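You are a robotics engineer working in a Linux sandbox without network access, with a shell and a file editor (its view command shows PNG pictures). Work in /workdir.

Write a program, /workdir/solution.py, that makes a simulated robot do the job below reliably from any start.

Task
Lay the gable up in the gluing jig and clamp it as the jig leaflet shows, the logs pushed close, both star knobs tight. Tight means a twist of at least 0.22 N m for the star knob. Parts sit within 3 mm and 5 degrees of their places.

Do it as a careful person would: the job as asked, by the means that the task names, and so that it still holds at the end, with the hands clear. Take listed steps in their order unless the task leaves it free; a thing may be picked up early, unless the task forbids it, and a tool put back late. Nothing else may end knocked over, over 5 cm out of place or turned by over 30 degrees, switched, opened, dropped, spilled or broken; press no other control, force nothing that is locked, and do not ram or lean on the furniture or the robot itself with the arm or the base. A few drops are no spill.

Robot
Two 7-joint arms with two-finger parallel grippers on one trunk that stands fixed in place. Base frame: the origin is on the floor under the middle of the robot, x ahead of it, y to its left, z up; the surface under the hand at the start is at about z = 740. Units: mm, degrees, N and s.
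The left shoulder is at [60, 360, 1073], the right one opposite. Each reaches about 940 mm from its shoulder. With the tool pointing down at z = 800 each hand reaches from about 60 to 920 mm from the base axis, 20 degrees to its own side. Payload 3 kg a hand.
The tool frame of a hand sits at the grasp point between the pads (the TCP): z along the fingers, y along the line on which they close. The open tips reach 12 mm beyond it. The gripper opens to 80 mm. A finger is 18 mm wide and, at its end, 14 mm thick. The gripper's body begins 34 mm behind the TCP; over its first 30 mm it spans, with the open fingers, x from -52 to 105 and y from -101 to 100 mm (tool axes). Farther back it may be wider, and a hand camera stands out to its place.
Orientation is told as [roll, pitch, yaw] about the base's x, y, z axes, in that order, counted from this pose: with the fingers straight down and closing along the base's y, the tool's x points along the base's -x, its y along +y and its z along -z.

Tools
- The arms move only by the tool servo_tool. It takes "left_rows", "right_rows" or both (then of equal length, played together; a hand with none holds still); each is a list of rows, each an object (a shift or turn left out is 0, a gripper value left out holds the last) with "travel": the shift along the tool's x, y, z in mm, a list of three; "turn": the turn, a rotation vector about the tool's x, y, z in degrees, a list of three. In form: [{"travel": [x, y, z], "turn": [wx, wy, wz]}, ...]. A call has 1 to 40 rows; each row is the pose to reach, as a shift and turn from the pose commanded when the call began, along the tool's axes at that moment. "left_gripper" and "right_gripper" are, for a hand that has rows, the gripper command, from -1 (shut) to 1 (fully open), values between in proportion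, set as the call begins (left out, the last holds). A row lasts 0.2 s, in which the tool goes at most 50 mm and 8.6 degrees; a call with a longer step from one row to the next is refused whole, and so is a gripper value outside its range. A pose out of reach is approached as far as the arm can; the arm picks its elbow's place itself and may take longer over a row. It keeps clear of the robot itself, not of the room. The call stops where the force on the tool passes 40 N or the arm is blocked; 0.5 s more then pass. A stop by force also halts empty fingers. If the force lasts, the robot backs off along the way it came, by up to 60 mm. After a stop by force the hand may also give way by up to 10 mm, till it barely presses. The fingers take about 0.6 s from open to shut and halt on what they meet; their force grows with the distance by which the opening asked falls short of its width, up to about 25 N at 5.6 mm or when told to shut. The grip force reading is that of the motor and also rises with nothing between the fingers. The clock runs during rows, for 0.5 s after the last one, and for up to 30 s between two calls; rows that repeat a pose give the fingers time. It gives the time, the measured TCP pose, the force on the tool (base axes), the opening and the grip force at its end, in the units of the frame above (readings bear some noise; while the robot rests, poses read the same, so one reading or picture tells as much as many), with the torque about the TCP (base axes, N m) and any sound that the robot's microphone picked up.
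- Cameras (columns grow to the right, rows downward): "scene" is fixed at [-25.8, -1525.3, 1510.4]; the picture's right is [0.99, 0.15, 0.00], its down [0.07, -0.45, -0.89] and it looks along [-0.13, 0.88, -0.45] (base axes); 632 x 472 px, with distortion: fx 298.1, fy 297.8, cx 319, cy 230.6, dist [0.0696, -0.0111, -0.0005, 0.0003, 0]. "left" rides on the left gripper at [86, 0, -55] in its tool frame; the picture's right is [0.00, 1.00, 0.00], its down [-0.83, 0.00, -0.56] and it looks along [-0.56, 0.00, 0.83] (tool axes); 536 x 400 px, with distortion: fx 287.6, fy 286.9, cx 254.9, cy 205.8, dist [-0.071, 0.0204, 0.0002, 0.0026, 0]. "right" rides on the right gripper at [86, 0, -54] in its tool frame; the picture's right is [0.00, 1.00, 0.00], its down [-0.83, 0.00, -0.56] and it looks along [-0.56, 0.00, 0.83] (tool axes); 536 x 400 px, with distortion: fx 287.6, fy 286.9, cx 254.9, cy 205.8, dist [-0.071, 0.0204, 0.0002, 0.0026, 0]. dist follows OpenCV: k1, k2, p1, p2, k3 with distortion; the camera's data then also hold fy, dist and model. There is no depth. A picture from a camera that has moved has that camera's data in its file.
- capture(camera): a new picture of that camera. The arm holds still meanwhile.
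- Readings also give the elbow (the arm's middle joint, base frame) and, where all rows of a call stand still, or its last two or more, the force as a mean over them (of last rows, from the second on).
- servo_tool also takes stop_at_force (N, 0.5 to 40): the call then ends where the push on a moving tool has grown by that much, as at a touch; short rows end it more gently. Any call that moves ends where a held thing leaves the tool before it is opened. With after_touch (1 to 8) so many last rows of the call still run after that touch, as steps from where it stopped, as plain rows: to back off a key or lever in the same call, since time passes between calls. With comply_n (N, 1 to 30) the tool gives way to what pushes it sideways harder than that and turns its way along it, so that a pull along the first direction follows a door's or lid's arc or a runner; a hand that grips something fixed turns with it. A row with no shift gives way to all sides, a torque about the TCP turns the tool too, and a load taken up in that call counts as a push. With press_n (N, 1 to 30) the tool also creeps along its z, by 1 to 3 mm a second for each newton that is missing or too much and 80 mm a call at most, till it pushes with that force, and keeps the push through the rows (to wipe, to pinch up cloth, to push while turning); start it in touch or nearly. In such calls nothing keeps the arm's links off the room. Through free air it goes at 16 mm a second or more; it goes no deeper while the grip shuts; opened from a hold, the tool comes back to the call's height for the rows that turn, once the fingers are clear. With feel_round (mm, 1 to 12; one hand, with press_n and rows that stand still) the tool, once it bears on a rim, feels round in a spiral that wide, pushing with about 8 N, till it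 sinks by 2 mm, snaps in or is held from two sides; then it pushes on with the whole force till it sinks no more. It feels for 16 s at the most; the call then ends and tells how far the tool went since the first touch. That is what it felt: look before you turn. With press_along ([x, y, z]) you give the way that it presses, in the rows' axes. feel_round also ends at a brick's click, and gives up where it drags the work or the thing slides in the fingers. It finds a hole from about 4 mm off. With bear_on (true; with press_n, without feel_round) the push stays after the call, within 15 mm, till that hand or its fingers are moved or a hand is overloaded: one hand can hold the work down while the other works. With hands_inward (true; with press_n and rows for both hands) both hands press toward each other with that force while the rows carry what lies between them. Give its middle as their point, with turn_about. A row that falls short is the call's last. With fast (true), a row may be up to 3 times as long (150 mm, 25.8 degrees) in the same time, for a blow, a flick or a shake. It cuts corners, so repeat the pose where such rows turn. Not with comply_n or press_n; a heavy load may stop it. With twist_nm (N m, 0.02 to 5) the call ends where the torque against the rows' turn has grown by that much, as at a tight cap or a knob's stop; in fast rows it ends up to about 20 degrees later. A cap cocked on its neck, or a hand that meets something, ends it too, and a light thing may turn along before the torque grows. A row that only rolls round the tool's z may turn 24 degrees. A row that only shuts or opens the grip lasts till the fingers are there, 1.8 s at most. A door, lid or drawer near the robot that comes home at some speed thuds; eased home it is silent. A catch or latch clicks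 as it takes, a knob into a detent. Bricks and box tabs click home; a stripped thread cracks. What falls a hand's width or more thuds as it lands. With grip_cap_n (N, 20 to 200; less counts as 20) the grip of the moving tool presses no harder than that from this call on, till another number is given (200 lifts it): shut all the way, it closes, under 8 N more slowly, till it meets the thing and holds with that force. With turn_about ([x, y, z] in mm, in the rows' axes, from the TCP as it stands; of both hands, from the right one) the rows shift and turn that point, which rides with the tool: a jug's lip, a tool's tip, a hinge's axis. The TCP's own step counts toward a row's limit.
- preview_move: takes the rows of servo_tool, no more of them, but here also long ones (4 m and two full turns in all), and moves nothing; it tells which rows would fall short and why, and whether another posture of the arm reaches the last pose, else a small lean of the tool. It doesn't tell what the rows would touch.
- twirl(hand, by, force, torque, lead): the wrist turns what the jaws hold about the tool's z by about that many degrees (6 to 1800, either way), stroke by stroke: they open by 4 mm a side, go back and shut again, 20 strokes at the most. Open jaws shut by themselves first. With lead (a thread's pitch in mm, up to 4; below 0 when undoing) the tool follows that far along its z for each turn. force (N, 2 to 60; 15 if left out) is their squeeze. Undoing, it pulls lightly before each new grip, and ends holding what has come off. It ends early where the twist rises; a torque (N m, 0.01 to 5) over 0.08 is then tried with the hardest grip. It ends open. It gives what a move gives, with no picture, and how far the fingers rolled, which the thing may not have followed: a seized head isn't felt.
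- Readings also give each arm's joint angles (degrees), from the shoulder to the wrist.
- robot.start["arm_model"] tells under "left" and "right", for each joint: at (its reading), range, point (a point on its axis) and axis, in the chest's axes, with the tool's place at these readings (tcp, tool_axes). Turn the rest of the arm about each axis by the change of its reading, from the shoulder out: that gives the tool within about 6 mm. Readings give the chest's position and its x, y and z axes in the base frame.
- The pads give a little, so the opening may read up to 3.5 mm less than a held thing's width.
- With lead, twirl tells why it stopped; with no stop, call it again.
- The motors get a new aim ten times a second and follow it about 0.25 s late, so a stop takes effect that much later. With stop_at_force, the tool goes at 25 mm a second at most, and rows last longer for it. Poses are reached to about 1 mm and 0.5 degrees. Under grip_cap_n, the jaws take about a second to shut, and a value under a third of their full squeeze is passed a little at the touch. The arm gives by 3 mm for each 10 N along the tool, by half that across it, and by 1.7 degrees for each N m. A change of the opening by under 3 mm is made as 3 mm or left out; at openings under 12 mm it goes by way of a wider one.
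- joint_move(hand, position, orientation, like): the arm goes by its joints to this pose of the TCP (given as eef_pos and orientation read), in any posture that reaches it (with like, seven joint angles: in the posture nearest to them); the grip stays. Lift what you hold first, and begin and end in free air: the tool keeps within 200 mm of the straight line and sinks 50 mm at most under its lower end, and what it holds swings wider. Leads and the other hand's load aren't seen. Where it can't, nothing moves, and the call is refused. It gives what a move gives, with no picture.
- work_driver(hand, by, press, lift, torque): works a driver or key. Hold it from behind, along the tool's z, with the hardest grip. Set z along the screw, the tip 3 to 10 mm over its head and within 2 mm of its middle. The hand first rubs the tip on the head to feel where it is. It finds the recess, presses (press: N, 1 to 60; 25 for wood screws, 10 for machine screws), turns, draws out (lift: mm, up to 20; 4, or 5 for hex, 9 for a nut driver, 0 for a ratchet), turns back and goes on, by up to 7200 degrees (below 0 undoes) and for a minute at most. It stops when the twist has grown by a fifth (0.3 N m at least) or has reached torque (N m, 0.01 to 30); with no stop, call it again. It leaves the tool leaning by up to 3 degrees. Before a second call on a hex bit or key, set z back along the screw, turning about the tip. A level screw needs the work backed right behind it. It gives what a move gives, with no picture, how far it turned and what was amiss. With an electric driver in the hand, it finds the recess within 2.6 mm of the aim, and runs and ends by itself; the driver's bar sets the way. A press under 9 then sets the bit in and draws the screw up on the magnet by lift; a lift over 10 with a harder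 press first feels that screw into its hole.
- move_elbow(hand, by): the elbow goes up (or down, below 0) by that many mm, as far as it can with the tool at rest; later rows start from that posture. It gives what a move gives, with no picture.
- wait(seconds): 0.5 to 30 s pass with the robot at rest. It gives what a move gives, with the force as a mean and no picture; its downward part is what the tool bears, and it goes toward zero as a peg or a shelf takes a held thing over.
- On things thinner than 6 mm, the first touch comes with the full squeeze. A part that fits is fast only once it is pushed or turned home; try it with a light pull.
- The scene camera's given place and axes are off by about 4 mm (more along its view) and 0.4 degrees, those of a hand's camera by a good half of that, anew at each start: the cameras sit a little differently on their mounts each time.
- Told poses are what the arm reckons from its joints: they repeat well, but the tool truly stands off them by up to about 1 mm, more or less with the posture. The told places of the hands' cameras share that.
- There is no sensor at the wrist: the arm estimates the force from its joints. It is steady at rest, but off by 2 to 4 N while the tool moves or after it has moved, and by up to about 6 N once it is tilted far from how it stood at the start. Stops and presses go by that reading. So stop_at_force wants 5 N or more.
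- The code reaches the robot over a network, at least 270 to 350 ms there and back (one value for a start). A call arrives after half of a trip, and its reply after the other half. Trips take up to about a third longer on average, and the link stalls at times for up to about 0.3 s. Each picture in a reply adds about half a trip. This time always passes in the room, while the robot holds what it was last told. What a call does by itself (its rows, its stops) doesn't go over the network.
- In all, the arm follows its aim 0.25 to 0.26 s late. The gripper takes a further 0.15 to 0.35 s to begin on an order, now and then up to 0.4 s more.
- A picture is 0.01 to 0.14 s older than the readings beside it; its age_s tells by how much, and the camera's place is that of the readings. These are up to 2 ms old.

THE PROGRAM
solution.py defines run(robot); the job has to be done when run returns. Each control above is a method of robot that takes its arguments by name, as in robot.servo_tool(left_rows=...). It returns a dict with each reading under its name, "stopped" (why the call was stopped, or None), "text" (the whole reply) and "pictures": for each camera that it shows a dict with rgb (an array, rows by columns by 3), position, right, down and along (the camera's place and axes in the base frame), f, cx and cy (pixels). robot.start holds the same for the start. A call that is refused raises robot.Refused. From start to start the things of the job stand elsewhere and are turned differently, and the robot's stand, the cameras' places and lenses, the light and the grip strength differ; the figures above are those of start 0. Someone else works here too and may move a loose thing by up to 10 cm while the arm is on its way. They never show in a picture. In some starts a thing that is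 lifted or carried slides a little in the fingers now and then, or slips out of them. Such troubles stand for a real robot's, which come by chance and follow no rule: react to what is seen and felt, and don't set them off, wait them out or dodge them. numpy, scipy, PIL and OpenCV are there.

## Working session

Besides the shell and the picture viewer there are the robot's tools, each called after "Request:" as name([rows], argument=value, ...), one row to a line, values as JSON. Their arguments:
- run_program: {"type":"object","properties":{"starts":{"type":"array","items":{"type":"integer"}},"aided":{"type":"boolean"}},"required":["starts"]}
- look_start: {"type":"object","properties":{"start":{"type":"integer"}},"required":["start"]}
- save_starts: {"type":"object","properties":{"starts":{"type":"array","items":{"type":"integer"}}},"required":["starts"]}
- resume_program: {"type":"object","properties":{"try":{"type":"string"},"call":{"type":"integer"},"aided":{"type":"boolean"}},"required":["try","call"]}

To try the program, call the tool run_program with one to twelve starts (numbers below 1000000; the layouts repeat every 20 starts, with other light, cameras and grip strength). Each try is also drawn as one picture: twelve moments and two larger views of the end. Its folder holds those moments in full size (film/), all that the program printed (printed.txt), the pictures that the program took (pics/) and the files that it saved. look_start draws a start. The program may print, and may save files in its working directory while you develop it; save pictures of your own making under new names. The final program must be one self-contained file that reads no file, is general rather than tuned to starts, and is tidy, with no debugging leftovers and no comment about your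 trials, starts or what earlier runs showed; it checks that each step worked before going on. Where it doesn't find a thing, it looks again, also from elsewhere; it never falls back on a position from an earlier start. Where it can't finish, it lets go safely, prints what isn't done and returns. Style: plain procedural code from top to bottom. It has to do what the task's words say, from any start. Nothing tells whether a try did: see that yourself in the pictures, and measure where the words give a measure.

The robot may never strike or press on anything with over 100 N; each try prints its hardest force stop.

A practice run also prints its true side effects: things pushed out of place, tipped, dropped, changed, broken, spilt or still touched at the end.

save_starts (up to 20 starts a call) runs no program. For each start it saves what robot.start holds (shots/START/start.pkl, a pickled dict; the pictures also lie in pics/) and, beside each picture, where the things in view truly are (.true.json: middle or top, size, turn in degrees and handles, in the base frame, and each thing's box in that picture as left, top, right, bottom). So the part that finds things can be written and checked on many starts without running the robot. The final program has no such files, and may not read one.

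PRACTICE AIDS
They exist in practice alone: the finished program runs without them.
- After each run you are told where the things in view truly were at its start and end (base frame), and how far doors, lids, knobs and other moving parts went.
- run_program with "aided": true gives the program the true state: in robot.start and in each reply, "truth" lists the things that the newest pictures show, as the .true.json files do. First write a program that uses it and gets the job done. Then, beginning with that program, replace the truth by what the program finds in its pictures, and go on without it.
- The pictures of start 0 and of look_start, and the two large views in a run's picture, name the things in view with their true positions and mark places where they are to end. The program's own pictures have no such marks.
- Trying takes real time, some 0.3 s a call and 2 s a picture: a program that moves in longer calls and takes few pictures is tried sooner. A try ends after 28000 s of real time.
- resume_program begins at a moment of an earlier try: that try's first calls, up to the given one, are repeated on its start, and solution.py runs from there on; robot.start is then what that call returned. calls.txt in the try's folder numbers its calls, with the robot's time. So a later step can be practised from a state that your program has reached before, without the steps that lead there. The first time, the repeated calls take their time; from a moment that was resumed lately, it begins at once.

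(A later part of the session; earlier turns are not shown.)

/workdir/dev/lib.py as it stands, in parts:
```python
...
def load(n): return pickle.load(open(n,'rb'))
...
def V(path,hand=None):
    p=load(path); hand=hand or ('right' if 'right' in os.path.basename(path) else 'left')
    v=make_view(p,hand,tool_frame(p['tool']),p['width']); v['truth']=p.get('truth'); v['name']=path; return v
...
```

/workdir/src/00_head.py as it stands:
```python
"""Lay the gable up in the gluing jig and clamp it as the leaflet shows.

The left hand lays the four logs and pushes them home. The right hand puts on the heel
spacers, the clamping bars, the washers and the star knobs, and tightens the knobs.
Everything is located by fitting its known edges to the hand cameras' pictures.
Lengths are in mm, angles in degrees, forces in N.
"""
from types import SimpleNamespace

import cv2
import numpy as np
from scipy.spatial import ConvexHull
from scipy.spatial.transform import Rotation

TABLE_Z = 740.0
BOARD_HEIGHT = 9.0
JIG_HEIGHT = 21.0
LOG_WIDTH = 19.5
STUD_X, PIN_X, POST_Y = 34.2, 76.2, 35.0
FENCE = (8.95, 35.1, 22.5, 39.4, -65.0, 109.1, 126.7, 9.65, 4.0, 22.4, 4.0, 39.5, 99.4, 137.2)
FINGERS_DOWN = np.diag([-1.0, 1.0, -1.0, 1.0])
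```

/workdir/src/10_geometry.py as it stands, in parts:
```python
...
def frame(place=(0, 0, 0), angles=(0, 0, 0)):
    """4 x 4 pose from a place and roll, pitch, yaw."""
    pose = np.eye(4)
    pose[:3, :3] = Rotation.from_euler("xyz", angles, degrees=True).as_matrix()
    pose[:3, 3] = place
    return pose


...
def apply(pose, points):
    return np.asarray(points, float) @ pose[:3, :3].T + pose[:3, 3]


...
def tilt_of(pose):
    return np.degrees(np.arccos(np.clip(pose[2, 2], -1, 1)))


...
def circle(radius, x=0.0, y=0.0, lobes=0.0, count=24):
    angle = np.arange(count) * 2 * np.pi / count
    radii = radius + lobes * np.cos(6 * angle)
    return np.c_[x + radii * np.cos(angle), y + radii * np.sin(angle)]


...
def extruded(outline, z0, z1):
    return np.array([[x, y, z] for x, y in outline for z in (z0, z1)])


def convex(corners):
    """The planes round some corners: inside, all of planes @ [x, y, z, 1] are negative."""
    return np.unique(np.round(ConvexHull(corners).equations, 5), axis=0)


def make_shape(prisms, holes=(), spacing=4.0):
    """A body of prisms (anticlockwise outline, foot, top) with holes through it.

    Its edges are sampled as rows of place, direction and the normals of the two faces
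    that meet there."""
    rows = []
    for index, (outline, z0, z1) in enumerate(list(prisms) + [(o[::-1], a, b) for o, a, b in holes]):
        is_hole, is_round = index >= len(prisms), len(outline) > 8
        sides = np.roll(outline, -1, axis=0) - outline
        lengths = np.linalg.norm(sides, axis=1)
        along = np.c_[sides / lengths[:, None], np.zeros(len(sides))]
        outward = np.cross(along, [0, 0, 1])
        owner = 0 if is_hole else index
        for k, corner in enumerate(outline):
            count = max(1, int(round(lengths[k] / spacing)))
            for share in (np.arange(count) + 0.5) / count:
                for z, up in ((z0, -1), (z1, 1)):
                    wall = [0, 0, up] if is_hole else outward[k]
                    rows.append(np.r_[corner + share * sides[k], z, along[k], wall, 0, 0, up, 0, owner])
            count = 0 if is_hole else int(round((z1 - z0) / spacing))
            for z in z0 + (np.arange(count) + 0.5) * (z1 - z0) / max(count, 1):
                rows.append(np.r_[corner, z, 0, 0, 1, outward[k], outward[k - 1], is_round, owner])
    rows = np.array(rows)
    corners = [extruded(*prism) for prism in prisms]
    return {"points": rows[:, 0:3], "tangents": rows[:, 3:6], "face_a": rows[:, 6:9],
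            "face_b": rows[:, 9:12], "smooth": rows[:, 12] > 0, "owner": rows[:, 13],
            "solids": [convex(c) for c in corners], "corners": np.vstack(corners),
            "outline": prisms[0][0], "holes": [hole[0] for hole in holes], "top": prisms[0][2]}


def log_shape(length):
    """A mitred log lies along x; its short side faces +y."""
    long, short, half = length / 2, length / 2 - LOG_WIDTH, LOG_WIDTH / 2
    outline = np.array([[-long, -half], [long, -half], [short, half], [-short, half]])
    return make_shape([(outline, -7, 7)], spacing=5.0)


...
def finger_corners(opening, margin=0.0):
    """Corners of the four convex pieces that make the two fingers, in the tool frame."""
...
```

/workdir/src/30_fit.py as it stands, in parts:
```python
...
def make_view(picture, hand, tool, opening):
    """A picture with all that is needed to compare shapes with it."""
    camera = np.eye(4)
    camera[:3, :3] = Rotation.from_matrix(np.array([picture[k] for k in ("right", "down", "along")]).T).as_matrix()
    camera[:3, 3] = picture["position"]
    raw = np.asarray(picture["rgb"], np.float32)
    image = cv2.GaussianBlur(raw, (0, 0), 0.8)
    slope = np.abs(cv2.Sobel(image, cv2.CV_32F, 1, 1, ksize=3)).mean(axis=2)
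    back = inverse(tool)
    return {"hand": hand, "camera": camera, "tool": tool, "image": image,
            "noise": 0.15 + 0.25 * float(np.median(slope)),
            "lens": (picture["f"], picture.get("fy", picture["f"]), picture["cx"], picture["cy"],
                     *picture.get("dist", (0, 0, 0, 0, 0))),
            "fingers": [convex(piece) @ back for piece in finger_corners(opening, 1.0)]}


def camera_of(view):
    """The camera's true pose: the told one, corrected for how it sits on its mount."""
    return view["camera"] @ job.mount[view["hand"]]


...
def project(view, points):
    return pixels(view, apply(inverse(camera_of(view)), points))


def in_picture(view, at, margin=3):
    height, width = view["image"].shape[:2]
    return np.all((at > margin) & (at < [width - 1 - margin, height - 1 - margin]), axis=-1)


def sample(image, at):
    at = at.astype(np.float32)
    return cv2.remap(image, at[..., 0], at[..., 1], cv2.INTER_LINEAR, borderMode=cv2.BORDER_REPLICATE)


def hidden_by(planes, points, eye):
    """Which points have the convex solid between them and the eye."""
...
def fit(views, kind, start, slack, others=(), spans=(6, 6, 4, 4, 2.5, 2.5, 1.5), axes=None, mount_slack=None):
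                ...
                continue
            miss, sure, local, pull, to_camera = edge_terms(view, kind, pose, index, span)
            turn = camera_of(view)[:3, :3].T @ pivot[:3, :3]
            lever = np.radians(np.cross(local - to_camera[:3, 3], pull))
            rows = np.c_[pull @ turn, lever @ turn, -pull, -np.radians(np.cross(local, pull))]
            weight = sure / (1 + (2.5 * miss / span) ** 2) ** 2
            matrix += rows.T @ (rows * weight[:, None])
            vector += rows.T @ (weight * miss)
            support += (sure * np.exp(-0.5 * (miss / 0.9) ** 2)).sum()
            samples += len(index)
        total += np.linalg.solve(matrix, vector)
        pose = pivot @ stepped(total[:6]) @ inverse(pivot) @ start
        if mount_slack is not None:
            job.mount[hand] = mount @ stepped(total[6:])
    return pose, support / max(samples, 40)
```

```bash
cd /workdir
cat > dev/t_col.py <<'E'
exec(open('/workdir/dev/lib.py').read())
import collections
M=load('dev/mounts.pkl')
def col(v,pts):
    at=project(v,pts); ok=in_picture(v,at)
    for pl in v['fingers']: ok&=~hidden_by(pl,np.array(pts,float),camera_of(v)[:3,3])
    if ok.mean()<.7: return None
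    return np.log(np.median(sample(v['image'],at[ok][None])[0],0)+3)
def f(c): return np.array([c[0]-c[2],c[0]-c[1],c.mean()])
for (s,h),(m,J) in M.items():
    job.mount[h]=m; T=load(f'runs/008_start{s}/truth.pkl'); R=collections.defaultdict(list)
    for n in [f'sur{k}' for k in range(4)]+['cal0']:
        v=V(f'runs/008_start{s}/{h}_{n}.pkl')
        sg=1 if h=='left' else -1
        regs={'table':apply(J,[[-190,sg*y,-21] for y in range(100,400,20)]),'jig':apply(J,[[x,sg*y,0] for x in range(30,90,10) for y in (90,110,125)]),'fence':apply(J,[[15-t,sg*(38+t),9.6] for t in range(5,70,5)])}
        for k,p in regs.items():
            c=col(v,p)
            if c is not None: R[k].append(f(c))
        R['all'].append(f(np.log(np.median(v['image'].reshape(-1,3),0))))
        for t in T:
            kind=t['name'].split()[-1]; P=frame(t['centre'],[0,0,t.get('yaw',0)])
            if kind=='board': pts=[[x,y,749] for x in t['centre'][0]+np.arange(-100,101,20) for y in t['centre'][1]+np.arange(-100,101,20)]
            elif kind in('log','bar'): pts=apply(P,[[x,0,6.5] for x in range(-30,20,5)])
            elif kind in('spacer','washer','knob'): pts=apply(P,np.c_[circle(8.5),np.full(24,SHAPES[kind]['top'])])
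            else: continue
            c=col(v,pts)
            if c is not None and t['tilt']<5: R[kind].append(f(c))
    ref=np.median(R['board'],0)
    print(s,h[0],'board',np.round(ref,2),' '.join(f"{k}:"+'/'.join('%.2f'%x for x in np.median(R[k],0)-ref) for k in ('table','jig','fence','log','bar','spacer','washer','knob') if R[k]))
    if h=='right': print('      ranges',' '.join(f"{k}:"+'/'.join('%.2f..%.2f'%x for x in zip(np.min(R[k],0)-ref,np.max(R[k],0)-ref)) for k in ('bar','spacer','washer','knob')))
E
python dev/t_col.py; grep -v "log\|^$" runs/006_start9/printed.txt | tail -32 | cut -c1-330
```

```text
0 l board [0.24 0.15 4.04] table:-0.61/-0.33/0.73 jig:0.38/0.28/0.15 fence:0.69/0.15/0.82 log:0.09/-0.03/1.05 washer:-0.31/-0.18/0.67
0 r board [0.27 0.17 4.08] table:-0.41/-0.23/0.69 jig:0.40/0.28/0.16 fence:0.61/0.11/0.91 bar:1.00/0.61/-0.29 spacer:0.37/0.08/0.23 washer:-0.32/-0.19/1.12 knob:-0.26/-0.15/-0.83
      ranges bar:0.92..1.07/0.55..0.66/-0.81..0.23 spacer:0.26..0.48/0.02..0.15/-0.47..0.93 washer:-0.34..-0.27/-0.22..-0.17/-0.04..1.47 knob:-0.30..-0.23/-0.17..-0.12/-1.32..-0.65
23 l board [0.04 0.07 4.04] table:-0.22/-0.18/0.49 jig:0.38/0.27/0.23 fence:0.75/0.16/0.78 log:0.15/-0.01/1.00 washer:-0.25/-0.17/1.11
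23 r board [0.2  0.14 4.16] table:-0.66/-0.36/0.67 jig:0.36/0.28/0.13 fence:0.64/0.12/0.73 bar:1.02/0.55/0.10 spacer:0.17/-0.00/0.89 washer:-0.31/-0.19/1.16 knob:-0.31/-0.17/-0.45
      ranges bar:0.96..1.13/0.48..0.67/-0.44..0.34 spacer:0.11..0.26/-0.03..0.04/0.66..1.07 washer:-0.35..-0.20/-0.23..-0.14/0.17..1.39 knob:-0.33..-0.28/-0.18..-0.15/-0.89..-0.40
24 l board [0.24 0.1  4.03] table:-0.55/-0.31/0.80 jig:0.38/0.30/0.15 fence:0.69/0.16/0.85 log:0.11/-0.00/1.04 washer:-0.31/-0.16/1.14 knob:-0.26/-0.13/-0.29
24 r board [0.28 0.13 4.51] table:-0.58/-0.25/0.48 jig:0.40/0.32/-0.10 fence:0.61/0.14/0.55 bar:0.96/0.51/0.07 spacer:0.21/0.04/0.74 washer:-0.30/-0.15/0.80 knob:-0.29/-0.12/-0.71
      ranges bar:0.88..1.08/0.46..0.66/-0.38..0.32 spacer:0.11..0.29/-0.02..0.08/0.33..0.86 washer:-0.33..-0.28/-0.16..-0.13/0.20..1.04 knob:-0.29..-0.25/-0.12..-0.12/-1.18..-0.61
32 l board [0.3  0.17 4.05] table:-0.62/-0.33/0.76 jig:0.36/0.26/0.22 fence:0.65/0.11/0.86 log:0.09/-0.04/1.02 washer:-0.33/-0.19/1.18
32 r board [0.2  0.11 4.4 ] table:0.12/0.06/0.45 jig:0.38/0.29/0.08 fence:0.58/0.11/0.70 log:0.04/-0.04/0.88 bar:0.90/0.45/0.28 spacer:0.19/0.01/0.82 washer:-0.30/-0.17/0.99 knob:-0.30/-0.14/-0.50
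      ranges bar:0.86..1.10/0.42..0.62/-0.23..0.38 spacer:0.13..0.40/-0.02..0.08/0.23..0.90 washer:-0.33..-0.20/-0.19..-0.11/0.17..1.16 knob:-0.32..-0.26/-0.16..-0.13/-1.05..-0.07
33 l board [0.27 0.12 4.11] table:-0.61/-0.32/0.73 jig:0.40/0.29/0.18 fence:0.67/0.14/0.92 log:0.10/-0.01/1.08 washer:-0.30/-0.16/1.28
33 r board [0.3  0.14 4.37] table:-0.63/-0.31/0.58 jig:0.38/0.28/0.06 fence:0.58/0.11/0.71 bar:1.02/0.58/-0.15 spacer:0.21/0.01/0.78 washer:-0.34/-0.18/1.06 knob:-0.31/-0.15/-0.65
      ranges bar:0.97..1.07/0.49..0.66/-0.47..0.18 spacer:0.09..0.35/-0.03..0.06/0.26..0.96 washer:-0.35..-0.30/-0.20..-0.14/0.27..1.18 knob:-0.32..-0.28/-0.17..-0.14/-0.90..-0.09
34 l board [0.22 0.1  4.02] table:-0.62/-0.33/0.77 jig:0.38/0.31/0.19 fence:0.76/0.19/0.90 log:0.08/-0.02/1.08 washer:-0.31/-0.17/1.05
34 r board [0.26 0.08 4.17] table:-0.67/-0.32/0.60 jig:0.38/0.33/0.08 fence:0.69/0.17/0.70 bar:1.02/0.55/0.21 spacer:0.21/0.04/0.85 washer:-0.34/-0.16/1.10 knob:-0.31/-0.13/-0.65
      ranges bar:0.94..1.13/0.51..0.70/-0.27..0.39 spacer:0.19..0.34/0.03..0.09/0.52..0.91 washer:-0.36..-0.29/-0.18..-0.11/0.26..1.37 knob:-0.33..-0.30/-0.15..-0.12/-1.33..-0.22
36 l board [0.2  0.09 4.17] table:-0.55/-0.31/0.68 jig:0.37/0.27/0.11 fence:0.65/0.14/0.79 log:0.09/-0.00/0.96 washer:-0.29/-0.15/1.12
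36 r board [0.24 0.13 4.53] table:-0.59/-0.32/0.62 jig:0.36/0.26/0.06 fence:0.57/0.11/0.65 bar:0.97/0.51/0.10 spacer:0.21/0.02/0.77 washer:-0.27/-0.16/1.00 knob:-0.28/-0.15/-0.48
      ranges bar:0.87..1.06/0.44..0.60/-0.22..0.37 spacer:0.12..0.29/-0.03..0.06/0.55..0.87 washer:-0.32..-0.24/-0.19..-0.13/0.33..1.03 knob:-0.30..-0.24/-0.16..-0.12/-1.00..-0.25
18 l board [0.15 0.09 4.02] table:-0.58/-0.31/0.74 jig:0.39/0.29/0.16 fence:0.70/0.17/0.90 log:0.15/0.02/1.04 washer:-0.29/-0.16/0.67
18 r board [0.65 0.39 3.97] table:-0.83/-0.43/0.79 jig:0.19/0.18/0.30 fence:0.41/0.02/0.97 log:-0.17/-0.14/1.28 bar:0.84/0.42/0.08 spacer:0.20/0.01/0.44 washer:-0.51/-0.29/1.11 knob:-0.44/-0.22/-0.56
      ranges bar:0.37..1.00/0.30..0.60/-1.34..0.42 spacer:0.08..0.33/-0.06..0.08/-0.06..0.93 washer:-0.54..-0.47/-0.29..-0.27/0.14..1.49 knob:-0.47..-0.32/-0.24..-0.15/-1.04..0.01
255 over [653.6, 35.0, 816.0, -0.1, 0.0, 0.0] F [0.3, -1.1, -0.2] M [0.13, 0.06, 0.0] w 23.0 25.0 
255 washer [([653.0, 104.0, 789.0], -95.0, 0), ([653.0, 35.0, 809.0], -94.0, 0)]
258 down [654.0, 34.8, 800.3, -0.1, 0.0, -0.0] F [0.3, -0.7, 0.6] M [-0.02, 0.09, 0.05] w 23.0 24.8 
258 washer [([653.0, 104.0, 789.0], -95.0, 0), ([654.0, 35.0, 794.0], -94.0, 0)]
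269 shut [602.0, -367.7, 766.3, 0.1, 0.1, -12.0] F [-0.9, -1.1, 1.3] M [0.14, -0.07, 0.02] w 35.9 25.0 
276 over [653.8, 105.4, 825.2, -0.3, 0.2, 89.8] F [0.1, -0.3, 0.3] M [0.08, 0.03, 0.18] w 35.9 24.6 
276 knob [([654.0, 106.0, 819.0], -91.0, 0), ([681.0, -382.0, 759.0], -128.0, 0)]
279 down [654.0, 105.0, 818.5, 0.2, 0.2, 89.8] F [0.4, -0.5, 0.6] M [0.07, 0.05, 0.11] w 35.9 24.9 stopped in row 9 (right hand): the force on the tool changed by as much as was asked; the commanded pose now lies on the row's line, as far along as t
279 knob [([654.0, 105.0, 812.0], -91.0, 0), ([681.0, -382.0, 759.0], -128.0, 0)]
345 twirl [653.6, 104.3, 815.4, -0.2, 0.0, -70.6] F [-0.9, 0.3, -0.6] M [0.05, -0.12, 0.01] w 55.0 0.0 
['stops so far: 1, the hardest at 40 N', 'fingers rolled: 1060.0', 'strokes: 7']
345 knob [([654.0, 104.0, 805.0], -71.0, 0), ([681.0, -382.0, 759.0], -128.0, 0)]
408 twirl [654.1, 104.0, 811.5, -0.4, 0.0, -70.8] F [-0.2, -1.2, 1.8] M [0.14, 0.0, 0.07] w 55.0 0.0 
['stops so far: 1, the hardest at 40 N', 'fingers rolled: 900.0', 'strokes: 6']
408 knob [([654.0, 104.0, 802.0], 108.0, 0), ([681.0, -382.0, 759.0], -128.0, 0)]
456 twirl [653.7, 103.7, 809.9, 0.3, 0.2, 116.0] F [-0.4, -0.2, 0.8] M [0.04, 0.01, -0.02] w 55.0 0.0 the twist at the wrist rose to the torque asked for
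['stops so far: 1, the hardest at 40 N', 'fingers rolled: 389.0', 'strokes: 5', 'stopped: the twist at the wrist rose to the torque asked for']
456 knob [([654.0, 104.0, 801.0], 71.0, 0), ([681.0, -382.0, 759.0], -128.0, 0)]
466 shut [681.5, -382.1, 767.1, 0.2, 0.0, -7.9] F [0.7, -0.5, 0.4] M [-0.01, 0.05, 0.06] w 35.9 25.0 
472 over [653.2, 34.9, 825.0, 0.2, 0.3, 90.1] F [0.2, 0.4, -0.2] M [-0.09, -0.05, 0.01] w 35.9 24.5 
472 knob [([654.0, 104.0, 801.0], 71.0, 0), ([654.0, 34.0, 818.0], -30.0, 0)]
476 down [653.2, 35.1, 815.7, 0.2, 0.2, 89.9] F [0.2, -0.2, 0.1] M [-0.07, 0.02, 0.06] w 35.9 24.7 stopped in row 9 (right hand): the force on the tool changed by as much as was asked; the commanded pose now lies on the row's line, as far along as t
476 knob [([654.0, 104.0, 801.0], 71.0, 0), ([654.0, 34.0, 808.0], -30.0, 0)]
541 twirl [653.1, 33.6, 812.9, 0.7, 0.4, -80.8] F [1.1, -0.7, 1.4] M [0.03, 0.1, 0.06] w 55.0 0.0 
['stops so far: 1, the hardest at 40 N', 'fingers rolled: 1070.0', 'strokes: 7']
541 knob [([654.0, 104.0, 801.0], 70.0, 0), ([653.0, 34.0, 805.0], -20.0, 0)]
606 twirl [652.3, 33.4, 811.2, -0.3, 0.1, -81.9] F [-0.5, 0.0, -0.5] M [0.05, -0.1, 0.03] w 55.0 0.0 
['stops so far: 1, the hardest at 40 N', 'fingers rolled: 900.0', 'strokes: 6']
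606 knob [([653.0, 103.0, 801.0], 70.0, 0), ([652.0, 33.0, 801.0], 161.0, 0)]
641 twirl [651.9, 32.7, 811.2, 0.0, -0.2, 74.3] F [-0.7, -0.5, 0.4] M [-0.04, -0.12, 0.07] w 55.0 0.1 the twist at the wrist rose to the torque asked for
['stops so far: 1, the hardest at 40 N', 'fingers rolled: 184.0', 'strokes: 4', 'stopped: the twist at the wrist rose to the torque asked for']
641 knob [([653.0, 103.0, 801.0], 70.0, 0), ([653.0, 33.0, 801.0], -30.0, 0)]
```

```bash
cd /workdir && python - <<'E'
s=open('src/10_geometry.py').read()
old=s[s.index('def make_shape('):s.index('def log_shape(')]
new='''def make_shape(prisms, holes=(), spacing=4.0):
    """A body of prisms (anticlockwise outline, foot, top) with holes through it.

    Its edges are sampled as rows of place, direction and the normals of the two faces
    that meet there. Samples of long edges weigh less, so that ends and holes count."""
    rows = []
    for index, (outline, z0, z1) in enumerate(list(prisms) + [(o[::-1], a, b) for o, a, b in holes]):
        is_hole, is_round = index >= len(prisms), len(outline) > 8
        sides = np.roll(outline, -1, axis=0) - outline
        lengths = np.linalg.norm(sides, axis=1)
        along = np.c_[sides / lengths[:, None], np.zeros(len(sides))]
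        outward = np.cross(along, [0, 0, 1])
        owner = 0 if is_hole else index
        for k, corner in enumerate(outline):
            count = max(1, int(round(lengths[k] / spacing)))
            for share in (np.arange(count) + 0.5) / count:
                for z, up in ((z0, -1), (z1, 1)):
                    wall = [0, 0, up] if is_hole else outward[k]
                    rows.append(np.r_[corner + share * sides[k], z, along[k], wall, 0, 0, up,
                                      0, owner, min(1, 8 / count)])
            count = 0 if is_hole else int(round((z1 - z0) / spacing))
            for z in z0 + (np.arange(count) + 0.5) * (z1 - z0) / max(count, 1):
                rows.append(np.r_[corner, z, 0, 0, 1, outward[k], outward[k - 1], is_round, owner, 1])
    rows = np.array(rows)
    pieces = [extruded(*prism) for prism in prisms]
    return {"points": rows[:, 0:3], "tangents": rows[:, 3:6], "face_a": rows[:, 6:9],
            "face_b": rows[:, 9:12], "smooth": rows[:, 12] > 0, "owner": rows[:, 13], "weight": rows[:, 14],
            "pieces": pieces, "solids": [convex(piece) for piece in pieces],
            "outline": prisms[0][0], "top": prisms[0][2], "round": len(prisms[0][0]) > 8}


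'''
open('src/10_geometry.py','w').write(s.replace(old,new))
s=open('src/30_fit.py').read()
s=s.replace('''            support += (sure * np.exp(-0.5 * (miss / 0.9) ** 2)).sum()
            samples += len(index)''','''            support += (sure * np.exp(-0.5 * (miss / 0.9) ** 2)) @ SHAPES[kind]["weight"][index]
            samples += SHAPES[kind]["weight"][index].sum()''').replace('max(samples, 40)','max(samples, 25)')
open('src/30_fit.py','w').write(s)
E
cat > src/40_find.py <<'E'
# ---------------------------------------------------------------- finding things

def grid(step):
    """The x and y of a map of the work area: x grows along its rows, y down its columns."""
    return np.meshgrid(np.arange(MAP_X[0], MAP_X[1], step), np.arange(MAP_Y[0], MAP_Y[1], step))


def top_view(view, height):
    """The slopes of the picture's log colours as laid on a level plane, and where it shows that."""
    x, y = grid(2.0)
    at = project(view, np.dstack([x, y, np.full_like(x, height)]))
    free = np.ones(view["image"].shape[:2], np.uint8)
    for piece in finger_corners(view["opening"], 3.0):
        cv2.fillConvexPoly(free, cv2.convexHull(project(view, apply(view["tool"], piece)).astype(np.int32)), 0)
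    colours = cv2.GaussianBlur(sample(np.log(view["image"] + 4), at), (0, 0), 1.0)
    return np.array(np.gradient(colours, axis=(0, 1))), in_picture(view, at, 5) & (sample(free, at) > 0)


def spot(top_views, kind, count):
    """The likeliest places [x, y, yaw] of a thing's outline in the top views."""
    seen = sum(shown.astype(np.float32) for _, shown in top_views)
    left, top, width, height = cv2.boundingRect((seen > 0).astype(np.uint8))
    box = np.s_[..., top:top + height, left:left + width]
    field = 0
    for slopes, shown in top_views:
        slope = (slopes @ np.float32(CONTRAST[kind]))[box]
        field = field + slope * shown[box] / np.sqrt((slope ** 2).sum(axis=0) + 0.003)
    field = field / np.maximum(seen[box], 1)
    outline = SHAPES[kind]["outline"]
    half = int(np.linalg.norm(outline, axis=1).max() / 2) + 6
    best, best_yaw = np.zeros((2, height, width), np.float32)
    for yaw in [0] if SHAPES[kind]["round"] else range(0, 180, 3):
        stamp = np.zeros((2 * half + 1, 2 * half + 1), np.uint8)
        corners = outline @ frame(angles=(0, 0, yaw))[:2, :2].T / 2 + half
        cv2.fillPoly(stamp, [np.round(corners * 16).astype(np.int32)], 255, shift=4)
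        rims = np.array(np.gradient(cv2.GaussianBlur(stamp.astype(np.float32), (0, 0), 1.0)))
        rims /= np.linalg.norm(rims, axis=0).sum()
        match = sum(cv2.filter2D(field[k], -1, rims[k], borderType=cv2.BORDER_CONSTANT) for k in (0, 1))
        match = np.abs(match) if kind == "washer" else match
        best_yaw[match > best] = yaw
        best = np.maximum(best, match)
    x, y = (values[box] for values in grid(2.0))
    places = []
    for _ in range(count):
        peak = np.unravel_index(np.argmax(best), best.shape)
        places.append([x[peak], y[peak], best_yaw[peak], best[peak]])
        best[np.hypot(x - x[peak], y - y[peak]) < max(20, half)] = 0
    return places
E
cat >> src/00_head.py <<'E'
MAP_X, MAP_Y = (150.0, 950.0), (-760.0, 760.0)
LOGS = ("peak log", "upper log", "lower log", "eaves log")
CONTRAST = {"jig": (1, 0, -1), "board": (0, 0, -1), "spacer": (1, 0, 0), "bar": (1, 0, -1),
            "washer": (0, 0, 1), "knob": (-1, 0, 0), **{log: (1, 0, 0) for log in LOGS}}
E
sed -i 's/"tool": tool, "image": image,/"tool": tool, "opening": opening, "image": image,/' src/30_fit.py
cat > dev/t_spot.py <<'E'
exec(open('/workdir/dev/lib.py').read())
import time
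M=load('dev/mounts.pkl')
for (s,h),(m,J) in M.items():
    T=load(f'runs/008_start{s}/truth.pkl'); t0=time.time(); out=[]
    if h=='left':
        job.mount[h]=np.eye(4); v=V(f'runs/008_start{s}/over.pkl'); out.append(('jig',np.round(np.array(spot([top_view(v,761)],'jig',2))-[J[0,3],J[1,3],0,0],2).tolist()))
    job.mount[h]=m
    vs=[V(f'runs/008_start{s}/{h}_sur{k}.pkl') for k in range(4)]
    for kind in ('board',)+(LOGS if h=='left' else ('spacer','bar','washer','knob')):
        tv=[top_view(v,749 if kind=='board' else 762) for v in vs]
        P=spot(tv,kind,2 if kind=='board' else 6)
        tr=[t for t in T if all(w in t['name'] for w in kind.split())]
        out.append((kind,' '.join(('*%.2f(%d)'%(p[3],d) if d<25 else '%.2f'%p[3]) for p in P for d in [min(np.hypot(*(np.array(t['centre'][:2])-p[:2])) for t in tr)])))
    print(s,h,round(time.time()-t0,1)); [print('    ',*o) for o in out]
E
python dev/t_spot.py
```

```text
0 left 5.7
     jig [[-1.47, 0.98, 0.0, 0.81], [-69.47, 298.98, 0.0, 0.56]]
     board *0.82(2) 0.34
     peak log 0.78 0.75 0.74 0.74 0.73 0.73
     upper log 0.79 0.78 0.77 *0.73(11) 0.62 0.61
     lower log 0.80 *0.75(8) 0.64 0.64 0.62 0.59
     eaves log *0.76(7) 0.65 0.57 0.56 0.53 0.51
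0 right 2.5
     board *0.68(4) 0.31
     spacer *0.87(1) *0.80(1) 0.72 0.68 0.61 0.61
     bar *0.90(2) *0.90(1) 0.69 0.61 0.59 0.56
     washer *0.86(1) *0.85(1) 0.73 0.73 0.72 0.65
     knob *0.60(3) *0.57(6) 0.57 0.44 0.44 0.42
23 left 5.3
     jig [[-2.26, 3.49, 0.0, 0.73], [-96.26, 303.49, 0.0, 0.59]]
     board *0.84(2) 0.37
     peak log 0.81 0.80 0.76 0.74 0.74 0.74
     upper log 0.81 0.78 0.78 0.74 *0.70(10) 0.65
     lower log *0.88(0) 0.80 0.65 0.65 0.59 0.57
     eaves log *0.78(2) 0.71 0.58 0.58 0.58 0.50
23 right 2.1
     board *0.81(1) 0.30
     spacer *0.83(1) *0.68(2) 0.66 0.63 0.61 0.61
     bar *0.93(2) *0.93(1) 0.68 0.60 0.60 0.59
     washer *0.83(2) *0.82(2) 0.79 0.71 0.65 0.64
     knob *0.59(18) *0.55(1) *0.54(2) 0.51 0.42 0.41
24 left 4.9
     jig [[-0.26, 1.72, 0.0, 0.91], [-14.26, -254.28, 90.0, 0.41]]
     board *0.85(1) 0.32
     peak log *0.91(1) 0.82 0.79 0.77 0.73 0.72
     upper log 0.82 0.76 0.75 0.75 *0.72(11) 0.59
     lower log *0.87(1) 0.77 0.63 0.61 0.61 0.52
     eaves log *0.75(1) 0.70 0.55 0.54 0.52 0.50
24 right 2.3
     board *0.75(1) 0.32
     spacer *0.86(3) *0.82(2) 0.65 0.59 0.56 0.56
     bar *0.91(2) *0.89(1) 0.57 0.57 0.56 0.54
     washer *0.83(0) *0.79(0) 0.76 0.75 0.72 0.66
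     knob *0.61(2) *0.58(8) 0.55 0.44 0.42 0.42
32 left 4.8
     jig [[0.31, -1.47, 0.0, 0.87], [-71.69, 302.53, 177.0, 0.45]]
     board *0.78(2) 0.33
     peak log *0.89(3) 0.76 0.73 0.72 0.72 0.70
     upper log 0.77 0.74 0.73 *0.72(4) 0.63 0.62
     lower log 0.76 *0.73(12) 0.63 0.61 0.58 0.56
     eaves log *0.74(4) 0.63 0.54 0.53 0.52 0.50
32 right 2.4
     board *0.60(2) 0.29
     spacer *0.86(1) *0.82(0) 0.67 0.65 0.61 0.61
     bar *0.91(2) *0.82(1) 0.63 0.58 0.56 0.52
     washer *0.85(1) *0.84(1) 0.77 0.76 0.75 0.74
     knob *0.68(9) *0.58(12) 0.55 0.48 0.43 0.41
33 left 6.4
     jig [[1.81, 1.61, 0.0, 0.93], [25.81, 301.61, 0.0, 0.62]]
     board *0.83(1) 0.33
     peak log 0.77 0.73 0.73 0.72 0.71 0.71
     upper log 0.76 0.75 0.75 *0.72(7) 0.63 0.60
     lower log 0.77 *0.72(0) 0.64 0.62 0.58 0.52
     eaves log *0.74(1) 0.62 0.56 0.52 0.52 0.51
33 right 2.3
     board *0.79(1) 0.31
     spacer *0.85(2) *0.85(1) 0.69 0.62 0.62 0.60
     bar *0.93(1) *0.87(1) 0.60 0.59 0.58 0.55
     washer *0.84(1) *0.82(1) 0.76 0.75 0.74 0.69
     knob *0.69(3) 0.61 *0.59(4) 0.56 0.52 0.44
34 left 5.9
     jig [[-1.98, 0.42, 0.0, 0.92], [-1.98, -259.58, 90.0, 0.44]]
     board *0.79(1) 0.39
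     peak log *0.83(5) 0.80 0.80 0.75 0.74 0.73
     upper log 0.82 0.82 0.77 *0.71(10) 0.64 0.62
     lower log 0.83 *0.72(17) 0.70 0.60 0.59 0.52
     eaves log *0.87(2) 0.65 0.56 0.55 0.54 0.49
34 right 2.2
     board *0.87(0) 0.39
     spacer *0.87(2) *0.79(0) 0.71 0.64 0.64 0.62
     bar *0.93(0) *0.92(1) 0.61 0.60 0.60 0.57
     washer *0.86(0) *0.83(0) 0.81 0.74 0.68 0.64
     knob *0.56(5) 0.56 0.52 0.51 *0.49(1) 0.44
36 left 5.3
     jig [[1.61, -0.36, 0.0, 0.81], [-66.39, 297.64, 0.0, 0.62]]
     board *0.87(1) 0.35
     peak log 0.76 0.72 0.72 0.71 0.71 0.69
     upper log 0.76 0.75 0.75 *0.72(11) 0.61 0.59
     lower log 0.79 *0.72(13) 0.64 0.63 0.60 0.57
     eaves log *0.76(1) 0.63 0.56 0.53 0.53 0.52
36 right 2.7
     board *0.78(1) 0.31
     spacer *0.87(1) *0.81(1) 0.66 0.63 0.61 0.59
     bar *0.92(1) *0.90(1) 0.59 0.59 0.58 0.57
     washer *0.83(1) *0.83(1) 0.73 0.73 0.68 0.68
     knob *0.65(8) *0.62(5) 0.53 0.43 0.42 0.41
18 left 5.2
     jig [[-1.88, 2.61, 0.0, 0.79], [-77.88, 300.61, 0.0, 0.59]]
     board *0.85(1) 0.36
     peak log *0.88(2) 0.81 0.81 0.77 0.75 0.73
     upper log *0.87(2) 0.79 0.77 0.75 0.71 0.61
     lower log *0.84(1) 0.78 0.67 0.64 0.62 0.51
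     eaves log *0.74(1) 0.64 0.56 0.54 0.53 0.50
18 right 2.5
     board *0.83(3) 0.36
     spacer *0.87(1) *0.74(1) 0.72 0.68 0.62 0.61
     bar *0.94(1) *0.89(1) 0.60 0.60 0.55 0.54
     washer *0.86(1) *0.85(1) 0.79 0.75 0.73 0.64
     knob *0.55(2) *0.49(3) 0.47 0.47 0.42 0.41
```

```bash
cd /workdir && cat > src/40_find.py <<'E'
# ---------------------------------------------------------------- finding things

def grid(step):
    """The x and y of a map of the work area: x grows along its rows, y down its columns."""
    return np.meshgrid(np.arange(MAP_X[0], MAP_X[1], step), np.arange(MAP_Y[0], MAP_Y[1], step))


def top_view(view, height, depth=MAP_X):
    """The slopes of the picture's log colours as laid on a level plane, and where it shows that."""
    x, y = grid(2.0)
    at = project(view, np.dstack([x, y, np.full_like(x, height)]))
    free = np.ones(view["image"].shape[:2], np.uint8)
    for piece in finger_corners(view["opening"], 3.0):
        cv2.fillConvexPoly(free, cv2.convexHull(project(view, apply(view["tool"], piece)).astype(np.int32)), 0)
    colours = cv2.GaussianBlur(sample(np.log(view["image"] + 4), at), (0, 0), 1.0)
    shown = in_picture(view, at, 5) & (sample(free, at) > 0) & (x > depth[0]) & (x < depth[1])
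    return np.array(np.gradient(colours, axis=(1, 0))), shown


def outline_stamp(outline, yaw):
    """The slopes round a turned outline on the map, with its ends as strong as its sides."""
    half = int(np.linalg.norm(outline, axis=1).max() / 2) + 6
    turn = frame(angles=(0, 0, yaw))[:2, :2]
    area = np.zeros((2 * half + 1, 2 * half + 1), np.uint8)
    cv2.fillPoly(area, [np.round((outline @ turn.T / 2 + half) * 16).astype(np.int32)], 255, shift=4)
    slopes = np.dstack(np.gradient(cv2.GaussianBlur(area.astype(np.float32), (0, 0), 1.2), axis=(1, 0))) @ turn
    return np.float32(slopes / np.abs(slopes).sum(axis=(0, 1)) / 2 @ turn.T)


def spot(top_views, kind, count):
    """The likeliest places [x, y, yaw] of a thing's outline in the top views."""
    seen = sum(shown.astype(np.float32) for _, shown in top_views)
    left, top, width, height = cv2.boundingRect((seen > 0).astype(np.uint8))
    box = np.s_[..., top:top + height, left:left + width]
    field = 0
    for slopes, shown in top_views:
        slope = (slopes @ np.float32(CONTRAST[kind]))[box]
        field = field + slope * shown[box] / np.sqrt((slope ** 2).sum(axis=0) + 0.003) / np.maximum(seen[box], 1)
    outline = SHAPES[kind]["outline"]
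    radius = np.linalg.norm(outline, axis=1).max()
    if SHAPES[kind]["round"]:
        outline, yaws = circle(radius), [0]
    else:
        yaws = np.arange(0, 360 if kind in LOGS else 180, 360 / radius)
    best, best_yaw = np.zeros((2, height, width), np.float32)
    for yaw in yaws:
        stamp = outline_stamp(outline, yaw)
        match = sum(cv2.filter2D(field[k], -1, stamp[..., k], borderType=cv2.BORDER_CONSTANT) for k in (0, 1))
        match = np.abs(match) if kind == "washer" else match
        best_yaw[match > best] = yaw
        best = np.maximum(best, match)
    x, y = (values[box] for values in grid(2.0))
    places = []
    for _ in range(count):
        peak = np.unravel_index(np.argmax(best), best.shape)
        places.append([x[peak], y[peak], best_yaw[peak], best[peak]])
        best[np.hypot(x - x[peak], y - y[peak]) < 22] = 0
    return places
E
sed -i "s/tv=\[top_view(v,749 if kind=='board' else 762) for v in vs\]/tv=[top_view(v,749 if kind=='board' else 761,(J[0,3]-260,J[0,3]+190)) for v in vs]/" dev/t_spot.py; python dev/t_spot.py | grep -v "washer\|bar \|board\|jig"
```

```text
0 left 7.0
     peak log *0.61(2) 0.54 0.52 0.51 0.49 0.48
     upper log *0.72(2) 0.53 0.53 0.52 0.50 0.41
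     lower log *0.61(0) 0.49 0.48 0.43 0.42 0.42
     eaves log *0.67(1) 0.50 0.47 0.41 0.40 0.40
0 right 2.5
     spacer *0.65(1) *0.62(1) 0.53 0.49 0.48 0.47
     knob *0.58(1) *0.54(6) 0.33 0.33 0.32 0.30
23 left 6.8
     peak log *0.62(1) 0.52 0.52 0.51 0.50 0.49
     upper log *0.70(2) 0.53 0.52 0.51 0.51 0.46
     lower log *0.58(2) 0.49 0.48 0.44 0.42 0.40
     eaves log *0.66(2) 0.51 0.50 0.44 0.42 0.40
23 right 2.7
     spacer *0.59(1) *0.52(2) 0.48 0.47 0.46 0.46
     knob *0.56(2) *0.55(1) 0.33 *0.33(24) 0.33 0.30
24 left 7.4
     peak log *0.63(2) 0.52 0.50 0.50 0.48 0.48
     upper log *0.70(2) 0.53 0.51 0.50 0.49 0.40
     lower log *0.58(2) 0.48 0.46 0.42 0.42 0.40
     eaves log *0.65(1) 0.49 0.47 0.39 0.39 0.38
24 right 2.8
     spacer *0.64(3) *0.60(2) 0.45 0.44 0.42 0.42
     knob *0.61(2) *0.54(2) 0.31 0.30 0.30 0.29
32 left 6.6
     peak log *0.64(3) 0.53 0.52 0.50 0.49 0.49
     upper log *0.66(2) 0.50 0.49 0.48 0.48 0.41
     lower log *0.61(2) 0.45 0.45 0.42 0.41 0.41
     eaves log *0.52(1) 0.51 0.42 *0.37(22) 0.37 0.36
32 right 2.4
     spacer *0.64(3) *0.60(2) 0.48 0.47 0.47 0.46
     knob *0.60(2) *0.51(7) 0.35 0.33 0.32 *0.30(21)
33 left 6.6
     peak log *0.58(0) 0.52 0.50 0.50 0.49 0.49
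     upper log *0.70(2) 0.53 0.53 0.53 0.51 0.42
     lower log *0.62(0) 0.49 0.46 0.42 0.42 0.40
     eaves log *0.65(1) 0.50 0.46 0.45 0.44 0.40
33 right 2.6
     spacer *0.63(2) *0.62(1) 0.48 0.47 0.45 0.45
     knob *0.62(3) *0.60(1) 0.32 0.31 0.30 0.30
34 left 6.8
     peak log *0.63(3) 0.52 0.51 0.49 0.49 0.49
     upper log *0.61(1) 0.50 0.49 0.48 0.46 0.46
     lower log *0.60(1) 0.48 0.47 0.43 0.40 *0.38(23)
     eaves log *0.55(0) 0.41 0.39 0.38 0.37 *0.35(22)
34 right 2.4
     spacer *0.66(2) *0.61(0) 0.49 0.49 0.49 0.46
     knob *0.58(2) *0.56(2) 0.33 0.31 0.29 0.28
36 left 6.8
     peak log 0.52 0.50 0.49 0.49 0.48 0.48
     upper log *0.71(2) 0.55 0.53 0.53 0.51 0.40
     lower log *0.58(1) 0.49 0.48 0.42 0.40 0.40
     eaves log *0.66(1) 0.52 0.45 0.45 0.44 0.41
36 right 3.1
     spacer *0.64(1) *0.57(1) 0.48 0.46 0.46 0.45
     knob *0.62(1) *0.58(1) 0.31 0.31 0.30 0.29
18 left 7.9
     peak log *0.69(2) 0.50 0.49 0.49 0.49 0.48
     upper log *0.59(2) 0.52 0.50 0.47 0.46 0.40
     lower log *0.55(1) 0.48 0.48 0.46 0.41 0.39
     eaves log *0.65(1) 0.45 0.38 0.38 0.37 *0.37(21)
18 right 3.2
     spacer *0.63(1) *0.59(1) 0.52 0.49 0.48 0.48
     knob *0.57(0) *0.53(1) 0.39 0.31 0.31 0.31
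```

```bash
cd /workdir && cat > dev/t_hyp.py <<'E'
exec(open('/workdir/dev/lib.py').read())
import time
M=load('dev/mounts.pkl')
def hyps(kind,x,y,yaw):
    sh=SHAPES[kind]; out=[]
    for lev in (740.6,749.6):
        for turn in {'knob':(0,30),'bar':(0,180)}.get(kind,(0,)):
            p=frame([x,y,lev-sh['points'][:,2].min()+(9.7 if kind=='washer' else 0)],[0,0,yaw+turn]); out.append(('flat%d'%lev,p,[4,4,.7,.5,.5,8]))
    if sh['round']:
        for t,n in ((35,6),(90,6)):
            for a in range(0,360,360//n):
                for turn in ((0,30) if kind=='knob' else (0,)): out.append(('t%d'%t,frame([x,y,755],[0,t,a])@frame(angles=(0,0,turn)),[5,5,4,15,15,15]))
        if kind=='knob': out+=[('up',frame([x,y,760],[180,0,a]),[4,4,5,1,1,8]) for a in (0,30)]
    else:
        for turn in ((0,180) if kind=='bar' else (0,)):
            for roll in (0,-30,30,90,-90): out.append(('r%d'%roll,frame([x,y,753],[roll,0,yaw+turn]),[5,5,4,12,12,8]))
    return out
for (s,h),(m,J) in M.items():
    if len(sys.argv)>1 and h!=sys.argv[1]: continue
    T=load(f'runs/008_start{s}/truth.pkl'); t0=time.time()
    job.mount[h]=m
    vs=[V(f'runs/008_start{s}/{h}_sur{k}.pkl') for k in range(4)]
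    tv=[top_view(v,761,(J[0,3]-260,J[0,3]+190)) for v in vs]
    for kind in (LOGS if h=='left' else ('spacer','bar','washer','knob')):
        tr=[t for t in T if all(w in t['name'] for w in kind.split())]
        line=[]
        for x,y,yaw,sc0 in spot(tv,kind,len(tr)+1):
            t=min(tr,key=lambda t:np.hypot(t['centre'][0]-x,t['centre'][1]-y)); d=np.hypot(t['centre'][0]-x,t['centre'][1]-y)
            R=sorted([(sc,n,p) for n,p0,sl in hyps(kind,x,y,yaw) for p,sc in [fit(vs,kind,p0,sl)]],key=lambda r:-r[0])
            F=[r for r in R if r[1].startswith('flat')][0]; B=[r for r in R if not r[1].startswith('flat')][0]
            if d<10: line.append('[T%d %s %.2f e%.1f | %s %.2f tilt%d e%.1f]'%(t['tilt'],F[1],F[0],np.linalg.norm(F[2][:3,3]-t['centre']),B[1],B[0],tilt_of(B[2]),np.linalg.norm(B[2][:3,3]-t['centre'])))
            else: line.append('(x %.2f %.2f)'%(F[0],B[0]))
        print(s,kind,*line)
    print(round(time.time()-t0),'s')
E
export OMP_NUM_THREADS=1 OPENBLAS_NUM_THREADS=1; python dev/t_hyp.py left > /tmp/l.txt & python dev/t_hyp.py right > /tmp/r.txt; wait; cat /tmp/l.txt /tmp/r.txt
```

```text
0 peak log [T0 flat749 0.57 e2.4 | r0 0.58 tilt1 e2.9] (x 0.51 0.54)
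0 upper log [T0 flat749 0.60 e1.4 | r30 0.62 tilt3 e1.4] (x 0.51 0.52)
0 lower log [T0 flat749 0.57 e1.4 | r30 0.57 tilt1 e3.1] (x 0.55 0.55)
0 eaves log [T0 flat749 0.70 e1.1 | r0 0.70 tilt2 e1.0] (x 0.40 0.40)
4 s
23 peak log [T0 flat749 0.64 e1.2 | r0 0.68 tilt5 e1.7] (x 0.61 0.60)
23 upper log [T0 flat749 0.64 e1.8 | r30 0.77 tilt2 e2.3] (x 0.54 0.61)
23 lower log [T0 flat749 0.77 e1.7 | r0 0.84 tilt0 e2.6] (x 0.57 0.57)
23 eaves log [T0 flat749 0.69 e1.8 | r0 0.70 tilt2 e1.9] (x 0.42 0.42)
4 s
24 peak log [T0 flat749 0.63 e1.0 | r-30 0.64 tilt26 e3.8] (x 0.59 0.56)
24 upper log [T0 flat749 0.71 e2.0 | r0 0.71 tilt0 e2.3] (x 0.64 0.64)
24 lower log [T14 flat740 0.45 e4.8 | r-30 0.84 tilt12 e1.0] (x 0.60 0.60)
24 eaves log [T0 flat749 0.78 e1.8 | r0 0.79 tilt0 e1.9] (x 0.46 0.45)
5 s
32 peak log [T0 flat749 0.68 e1.2 | r30 0.67 tilt1 e1.1] (x 0.70 0.70)
32 upper log [T0 flat749 0.82 e1.0 | r0 0.82 tilt0 e1.0] (x 0.71 0.73)
32 lower log [T0 flat749 0.91 e0.4 | r30 0.84 tilt17 e4.6] (x 0.72 0.72)
32 eaves log [T0 flat749 0.88 e0.6 | r0 0.88 tilt0 e0.6] (x 0.52 0.52)
5 s
33 peak log [T14 flat740 0.45 e6.7 | r30 0.70 tilt14 e0.8] (x 0.62 0.57)
33 upper log [T0 flat749 0.74 e1.0 | r30 0.74 tilt0 e1.0] (x 0.67 0.64)
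33 lower log [T0 flat749 0.69 e0.5 | r30 0.75 tilt2 e0.5] (x 0.63 0.63)
33 eaves log [T0 flat749 0.82 e0.9 | r0 0.82 tilt0 e0.9] (x 0.49 0.49)
4 s
34 peak log [T28 flat749 0.30 e5.9 | r30 0.65 tilt26 e2.6] (x 0.57 0.57)
34 upper log [T0 flat749 0.71 e1.2 | r0 0.72 tilt1 e1.0] (x 0.62 0.61)
34 lower log [T0 flat749 0.77 e1.3 | r30 0.69 tilt7 e1.7] (x 0.59 0.59)
34 eaves log [T0 flat749 0.75 e1.6 | r0 0.75 tilt0 e1.7] (x 0.42 0.35)
4 s
36 peak log (x 0.51 0.51) (x 0.48 0.48)
36 upper log [T0 flat749 0.62 e1.4 | r30 0.63 tilt2 e1.7] (x 0.62 0.64)
36 lower log [T0 flat749 0.79 e1.2 | r0 0.79 tilt1 e1.4] (x 0.55 0.55)
36 eaves log [T0 flat749 0.72 e1.6 | r0 0.72 tilt3 e1.8] (x 0.40 0.38)
4 s
18 peak log [T0 flat749 0.68 e0.8 | r0 0.67 tilt1 e0.8] (x 0.49 0.49)
18 upper log [T0 flat749 0.64 e1.0 | r-30 0.64 tilt0 e1.0] (x 0.60 0.60)
18 lower log [T0 flat749 0.89 e1.1 | r0 0.75 tilt0 e1.2] (x 0.65 0.65)
18 eaves log [T0 flat749 0.79 e1.1 | r0 0.81 tilt1 e1.1] (x 0.43 0.43)
7 s
0 spacer [T0 flat749 0.83 e0.6 | t35 0.84 tilt2 e0.7] [T35 flat749 0.26 e3.6 | t35 0.73 tilt34 e1.2] (x 0.39 0.40)
0 bar [T0 flat749 0.80 e1.2 | r0 0.79 tilt1 e1.3] [T30 flat749 0.30 e5.6 | r-30 0.80 tilt28 e1.6] (x 0.20 0.44)
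0 washer [T0 flat749 0.89 e1.1 | t35 0.90 tilt1 e1.2] [T0 flat749 0.87 e0.9 | t35 0.88 tilt2 e1.0] (x 0.47 0.57)
0 knob [T0 flat749 0.51 e0.6 | up 0.25 tilt179 e0.8] [T39 flat749 0.14 e11.5 | t35 0.23 tilt32 e2.7] (x 0.05 0.11)
4 s
23 spacer [T0 flat749 0.92 e1.3 | t35 0.91 tilt2 e1.5] [T0 flat740 0.80 e1.8 | t35 0.79 tilt1 e2.0] (x 0.13 0.31)
23 bar [T0 flat749 0.86 e1.7 | r0 0.85 tilt0 e1.8] [T0 flat749 0.87 e1.5 | r0 0.73 tilt7 e0.8] (x 0.47 0.51)
23 washer [T0 flat749 0.87 e1.9 | t35 0.88 tilt1 e2.0] [T0 flat749 0.88 e2.3 | t35 0.88 tilt0 e2.4] (x 0.48 0.64)
23 knob [T39 flat749 0.20 e7.2 | t35 0.47 tilt39 e2.0] [T0 flat749 0.69 e2.4 | up 0.29 tilt179 e2.4] (x 0.12 0.30)
4 s
24 spacer [T0 flat749 0.67 e1.7 | t35 0.63 tilt3 e1.7] [T0 flat749 0.70 e1.5 | t35 0.67 tilt4 e1.5] (x 0.13 0.36)
24 bar [T11 flat749 0.68 e2.5 | r0 0.83 tilt9 e1.4] [T0 flat749 0.71 e0.6 | r0 0.71 tilt1 e0.5] (x 0.15 0.16)
24 washer [T0 flat749 0.77 e1.5 | t35 0.77 tilt1 e1.7] [T0 flat749 0.75 e1.7 | t35 0.75 tilt0 e1.9] (x 0.46 0.55)
24 knob [T0 flat749 0.65 e2.0 | up 0.26 tilt179 e2.2] [T0 flat749 0.58 e1.9 | up 0.24 tilt179 e2.3] (x 0.10 0.14)
5 s
32 spacer [T0 flat749 0.78 e1.2 | t35 0.75 tilt1 e1.1] [T0 flat749 0.87 e0.9 | t35 0.87 tilt1 e1.0] (x 0.12 0.20)
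32 bar [T0 flat749 0.90 e0.3 | r0 0.81 tilt5 e0.5] [T0 flat740 0.89 e0.2 | r0 0.78 tilt3 e0.4] (x 0.26 0.31)
32 washer [T0 flat749 0.86 e0.8 | t35 0.87 tilt0 e1.0] [T0 flat749 0.87 e0.9 | t35 0.87 tilt0 e1.0] (x 0.52 0.42)
32 knob [T0 flat749 0.63 e0.9 | up 0.25 tilt179 e1.6] [T3 flat749 0.23 e11.2 | t35 0.47 tilt12 e1.7] (x 0.16 0.28)
5 s
33 spacer [T0 flat749 0.66 e1.6 | t35 0.46 tilt12 e1.5] [T0 flat749 0.69 e1.5 | t35 0.62 tilt8 e1.4] (x 0.43 0.40)
33 bar [T10 flat749 0.45 e1.1 | r-30 0.73 tilt10 e2.6] [T0 flat749 0.75 e1.1 | r0 0.75 tilt0 e1.7] (x 0.27 0.31)
33 washer [T0 flat749 0.71 e1.3 | t35 0.73 tilt2 e1.5] [T0 flat749 0.72 e1.6 | t35 0.72 tilt1 e1.8] (x 0.43 0.43)
33 knob [T0 flat749 0.56 e1.0 | t35 0.26 tilt25 e5.3] [T0 flat749 0.61 e1.3 | up 0.29 tilt179 e1.0] (x 0.08 0.11)
6 s
34 spacer [T0 flat749 0.80 e1.7 | t35 0.79 tilt0 e1.8] [T29 flat740 0.29 e5.7 | t35 0.84 tilt28 e0.8] (x 0.42 0.42)
34 bar [T0 flat749 0.88 e1.4 | r0 0.80 tilt2 e1.2] [T0 flat749 0.86 e1.0 | r0 0.87 tilt1 e1.0] (x 0.49 0.39)
34 washer [T0 flat749 0.90 e1.7 | t35 0.90 tilt1 e1.8] [T0 flat749 0.88 e1.8 | t35 0.88 tilt0 e1.9] (x 0.46 0.55)
34 knob [T0 flat749 0.57 e1.7 | up 0.28 tilt179 e1.5] [T0 flat749 0.67 e1.9 | up 0.28 tilt179 e1.6] (x 0.15 0.17)
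6 s
36 spacer [T0 flat749 0.82 e1.4 | t35 0.77 tilt2 e1.2] [T0 flat749 0.86 e1.2 | t35 0.85 tilt2 e1.2] (x 0.10 0.30)
36 bar [T0 flat749 0.90 e0.6 | r0 0.90 tilt0 e0.6] [T0 flat749 0.91 e0.2 | r0 0.77 tilt6 e0.5] (x 0.26 0.31)
36 washer [T0 flat749 0.89 e1.2 | t35 0.90 tilt1 e1.3] [T0 flat749 0.86 e1.3 | t35 0.86 tilt0 e1.4] (x 0.28 0.35)
36 knob [T0 flat749 0.67 e1.2 | up 0.24 tilt179 e1.8] [T0 flat749 0.65 e1.3 | up 0.29 tilt179 e1.3] (x 0.15 0.19)
6 s
18 spacer [T0 flat749 0.88 e1.0 | t35 0.88 tilt1 e1.1] [T27 flat749 0.26 e4.3 | t35 0.72 tilt26 e1.8] (x 0.42 0.36)
18 bar [T0 flat749 0.87 e0.5 | r0 0.74 tilt8 e0.7] [T0 flat749 0.78 e0.4 | r-30 0.78 tilt0 e0.4] (x 0.39 0.40)
18 washer [T0 flat749 0.84 e0.9 | t35 0.86 tilt1 e1.0] [T0 flat749 0.87 e0.9 | t35 0.87 tilt0 e1.0] (x 0.49 0.61)
18 knob [T0 flat749 0.66 e1.2 | up 0.28 tilt179 e0.8] [T0 flat749 0.61 e1.1 | up 0.28 tilt179 e0.9] (x 0.09 0.11)
5 s
```

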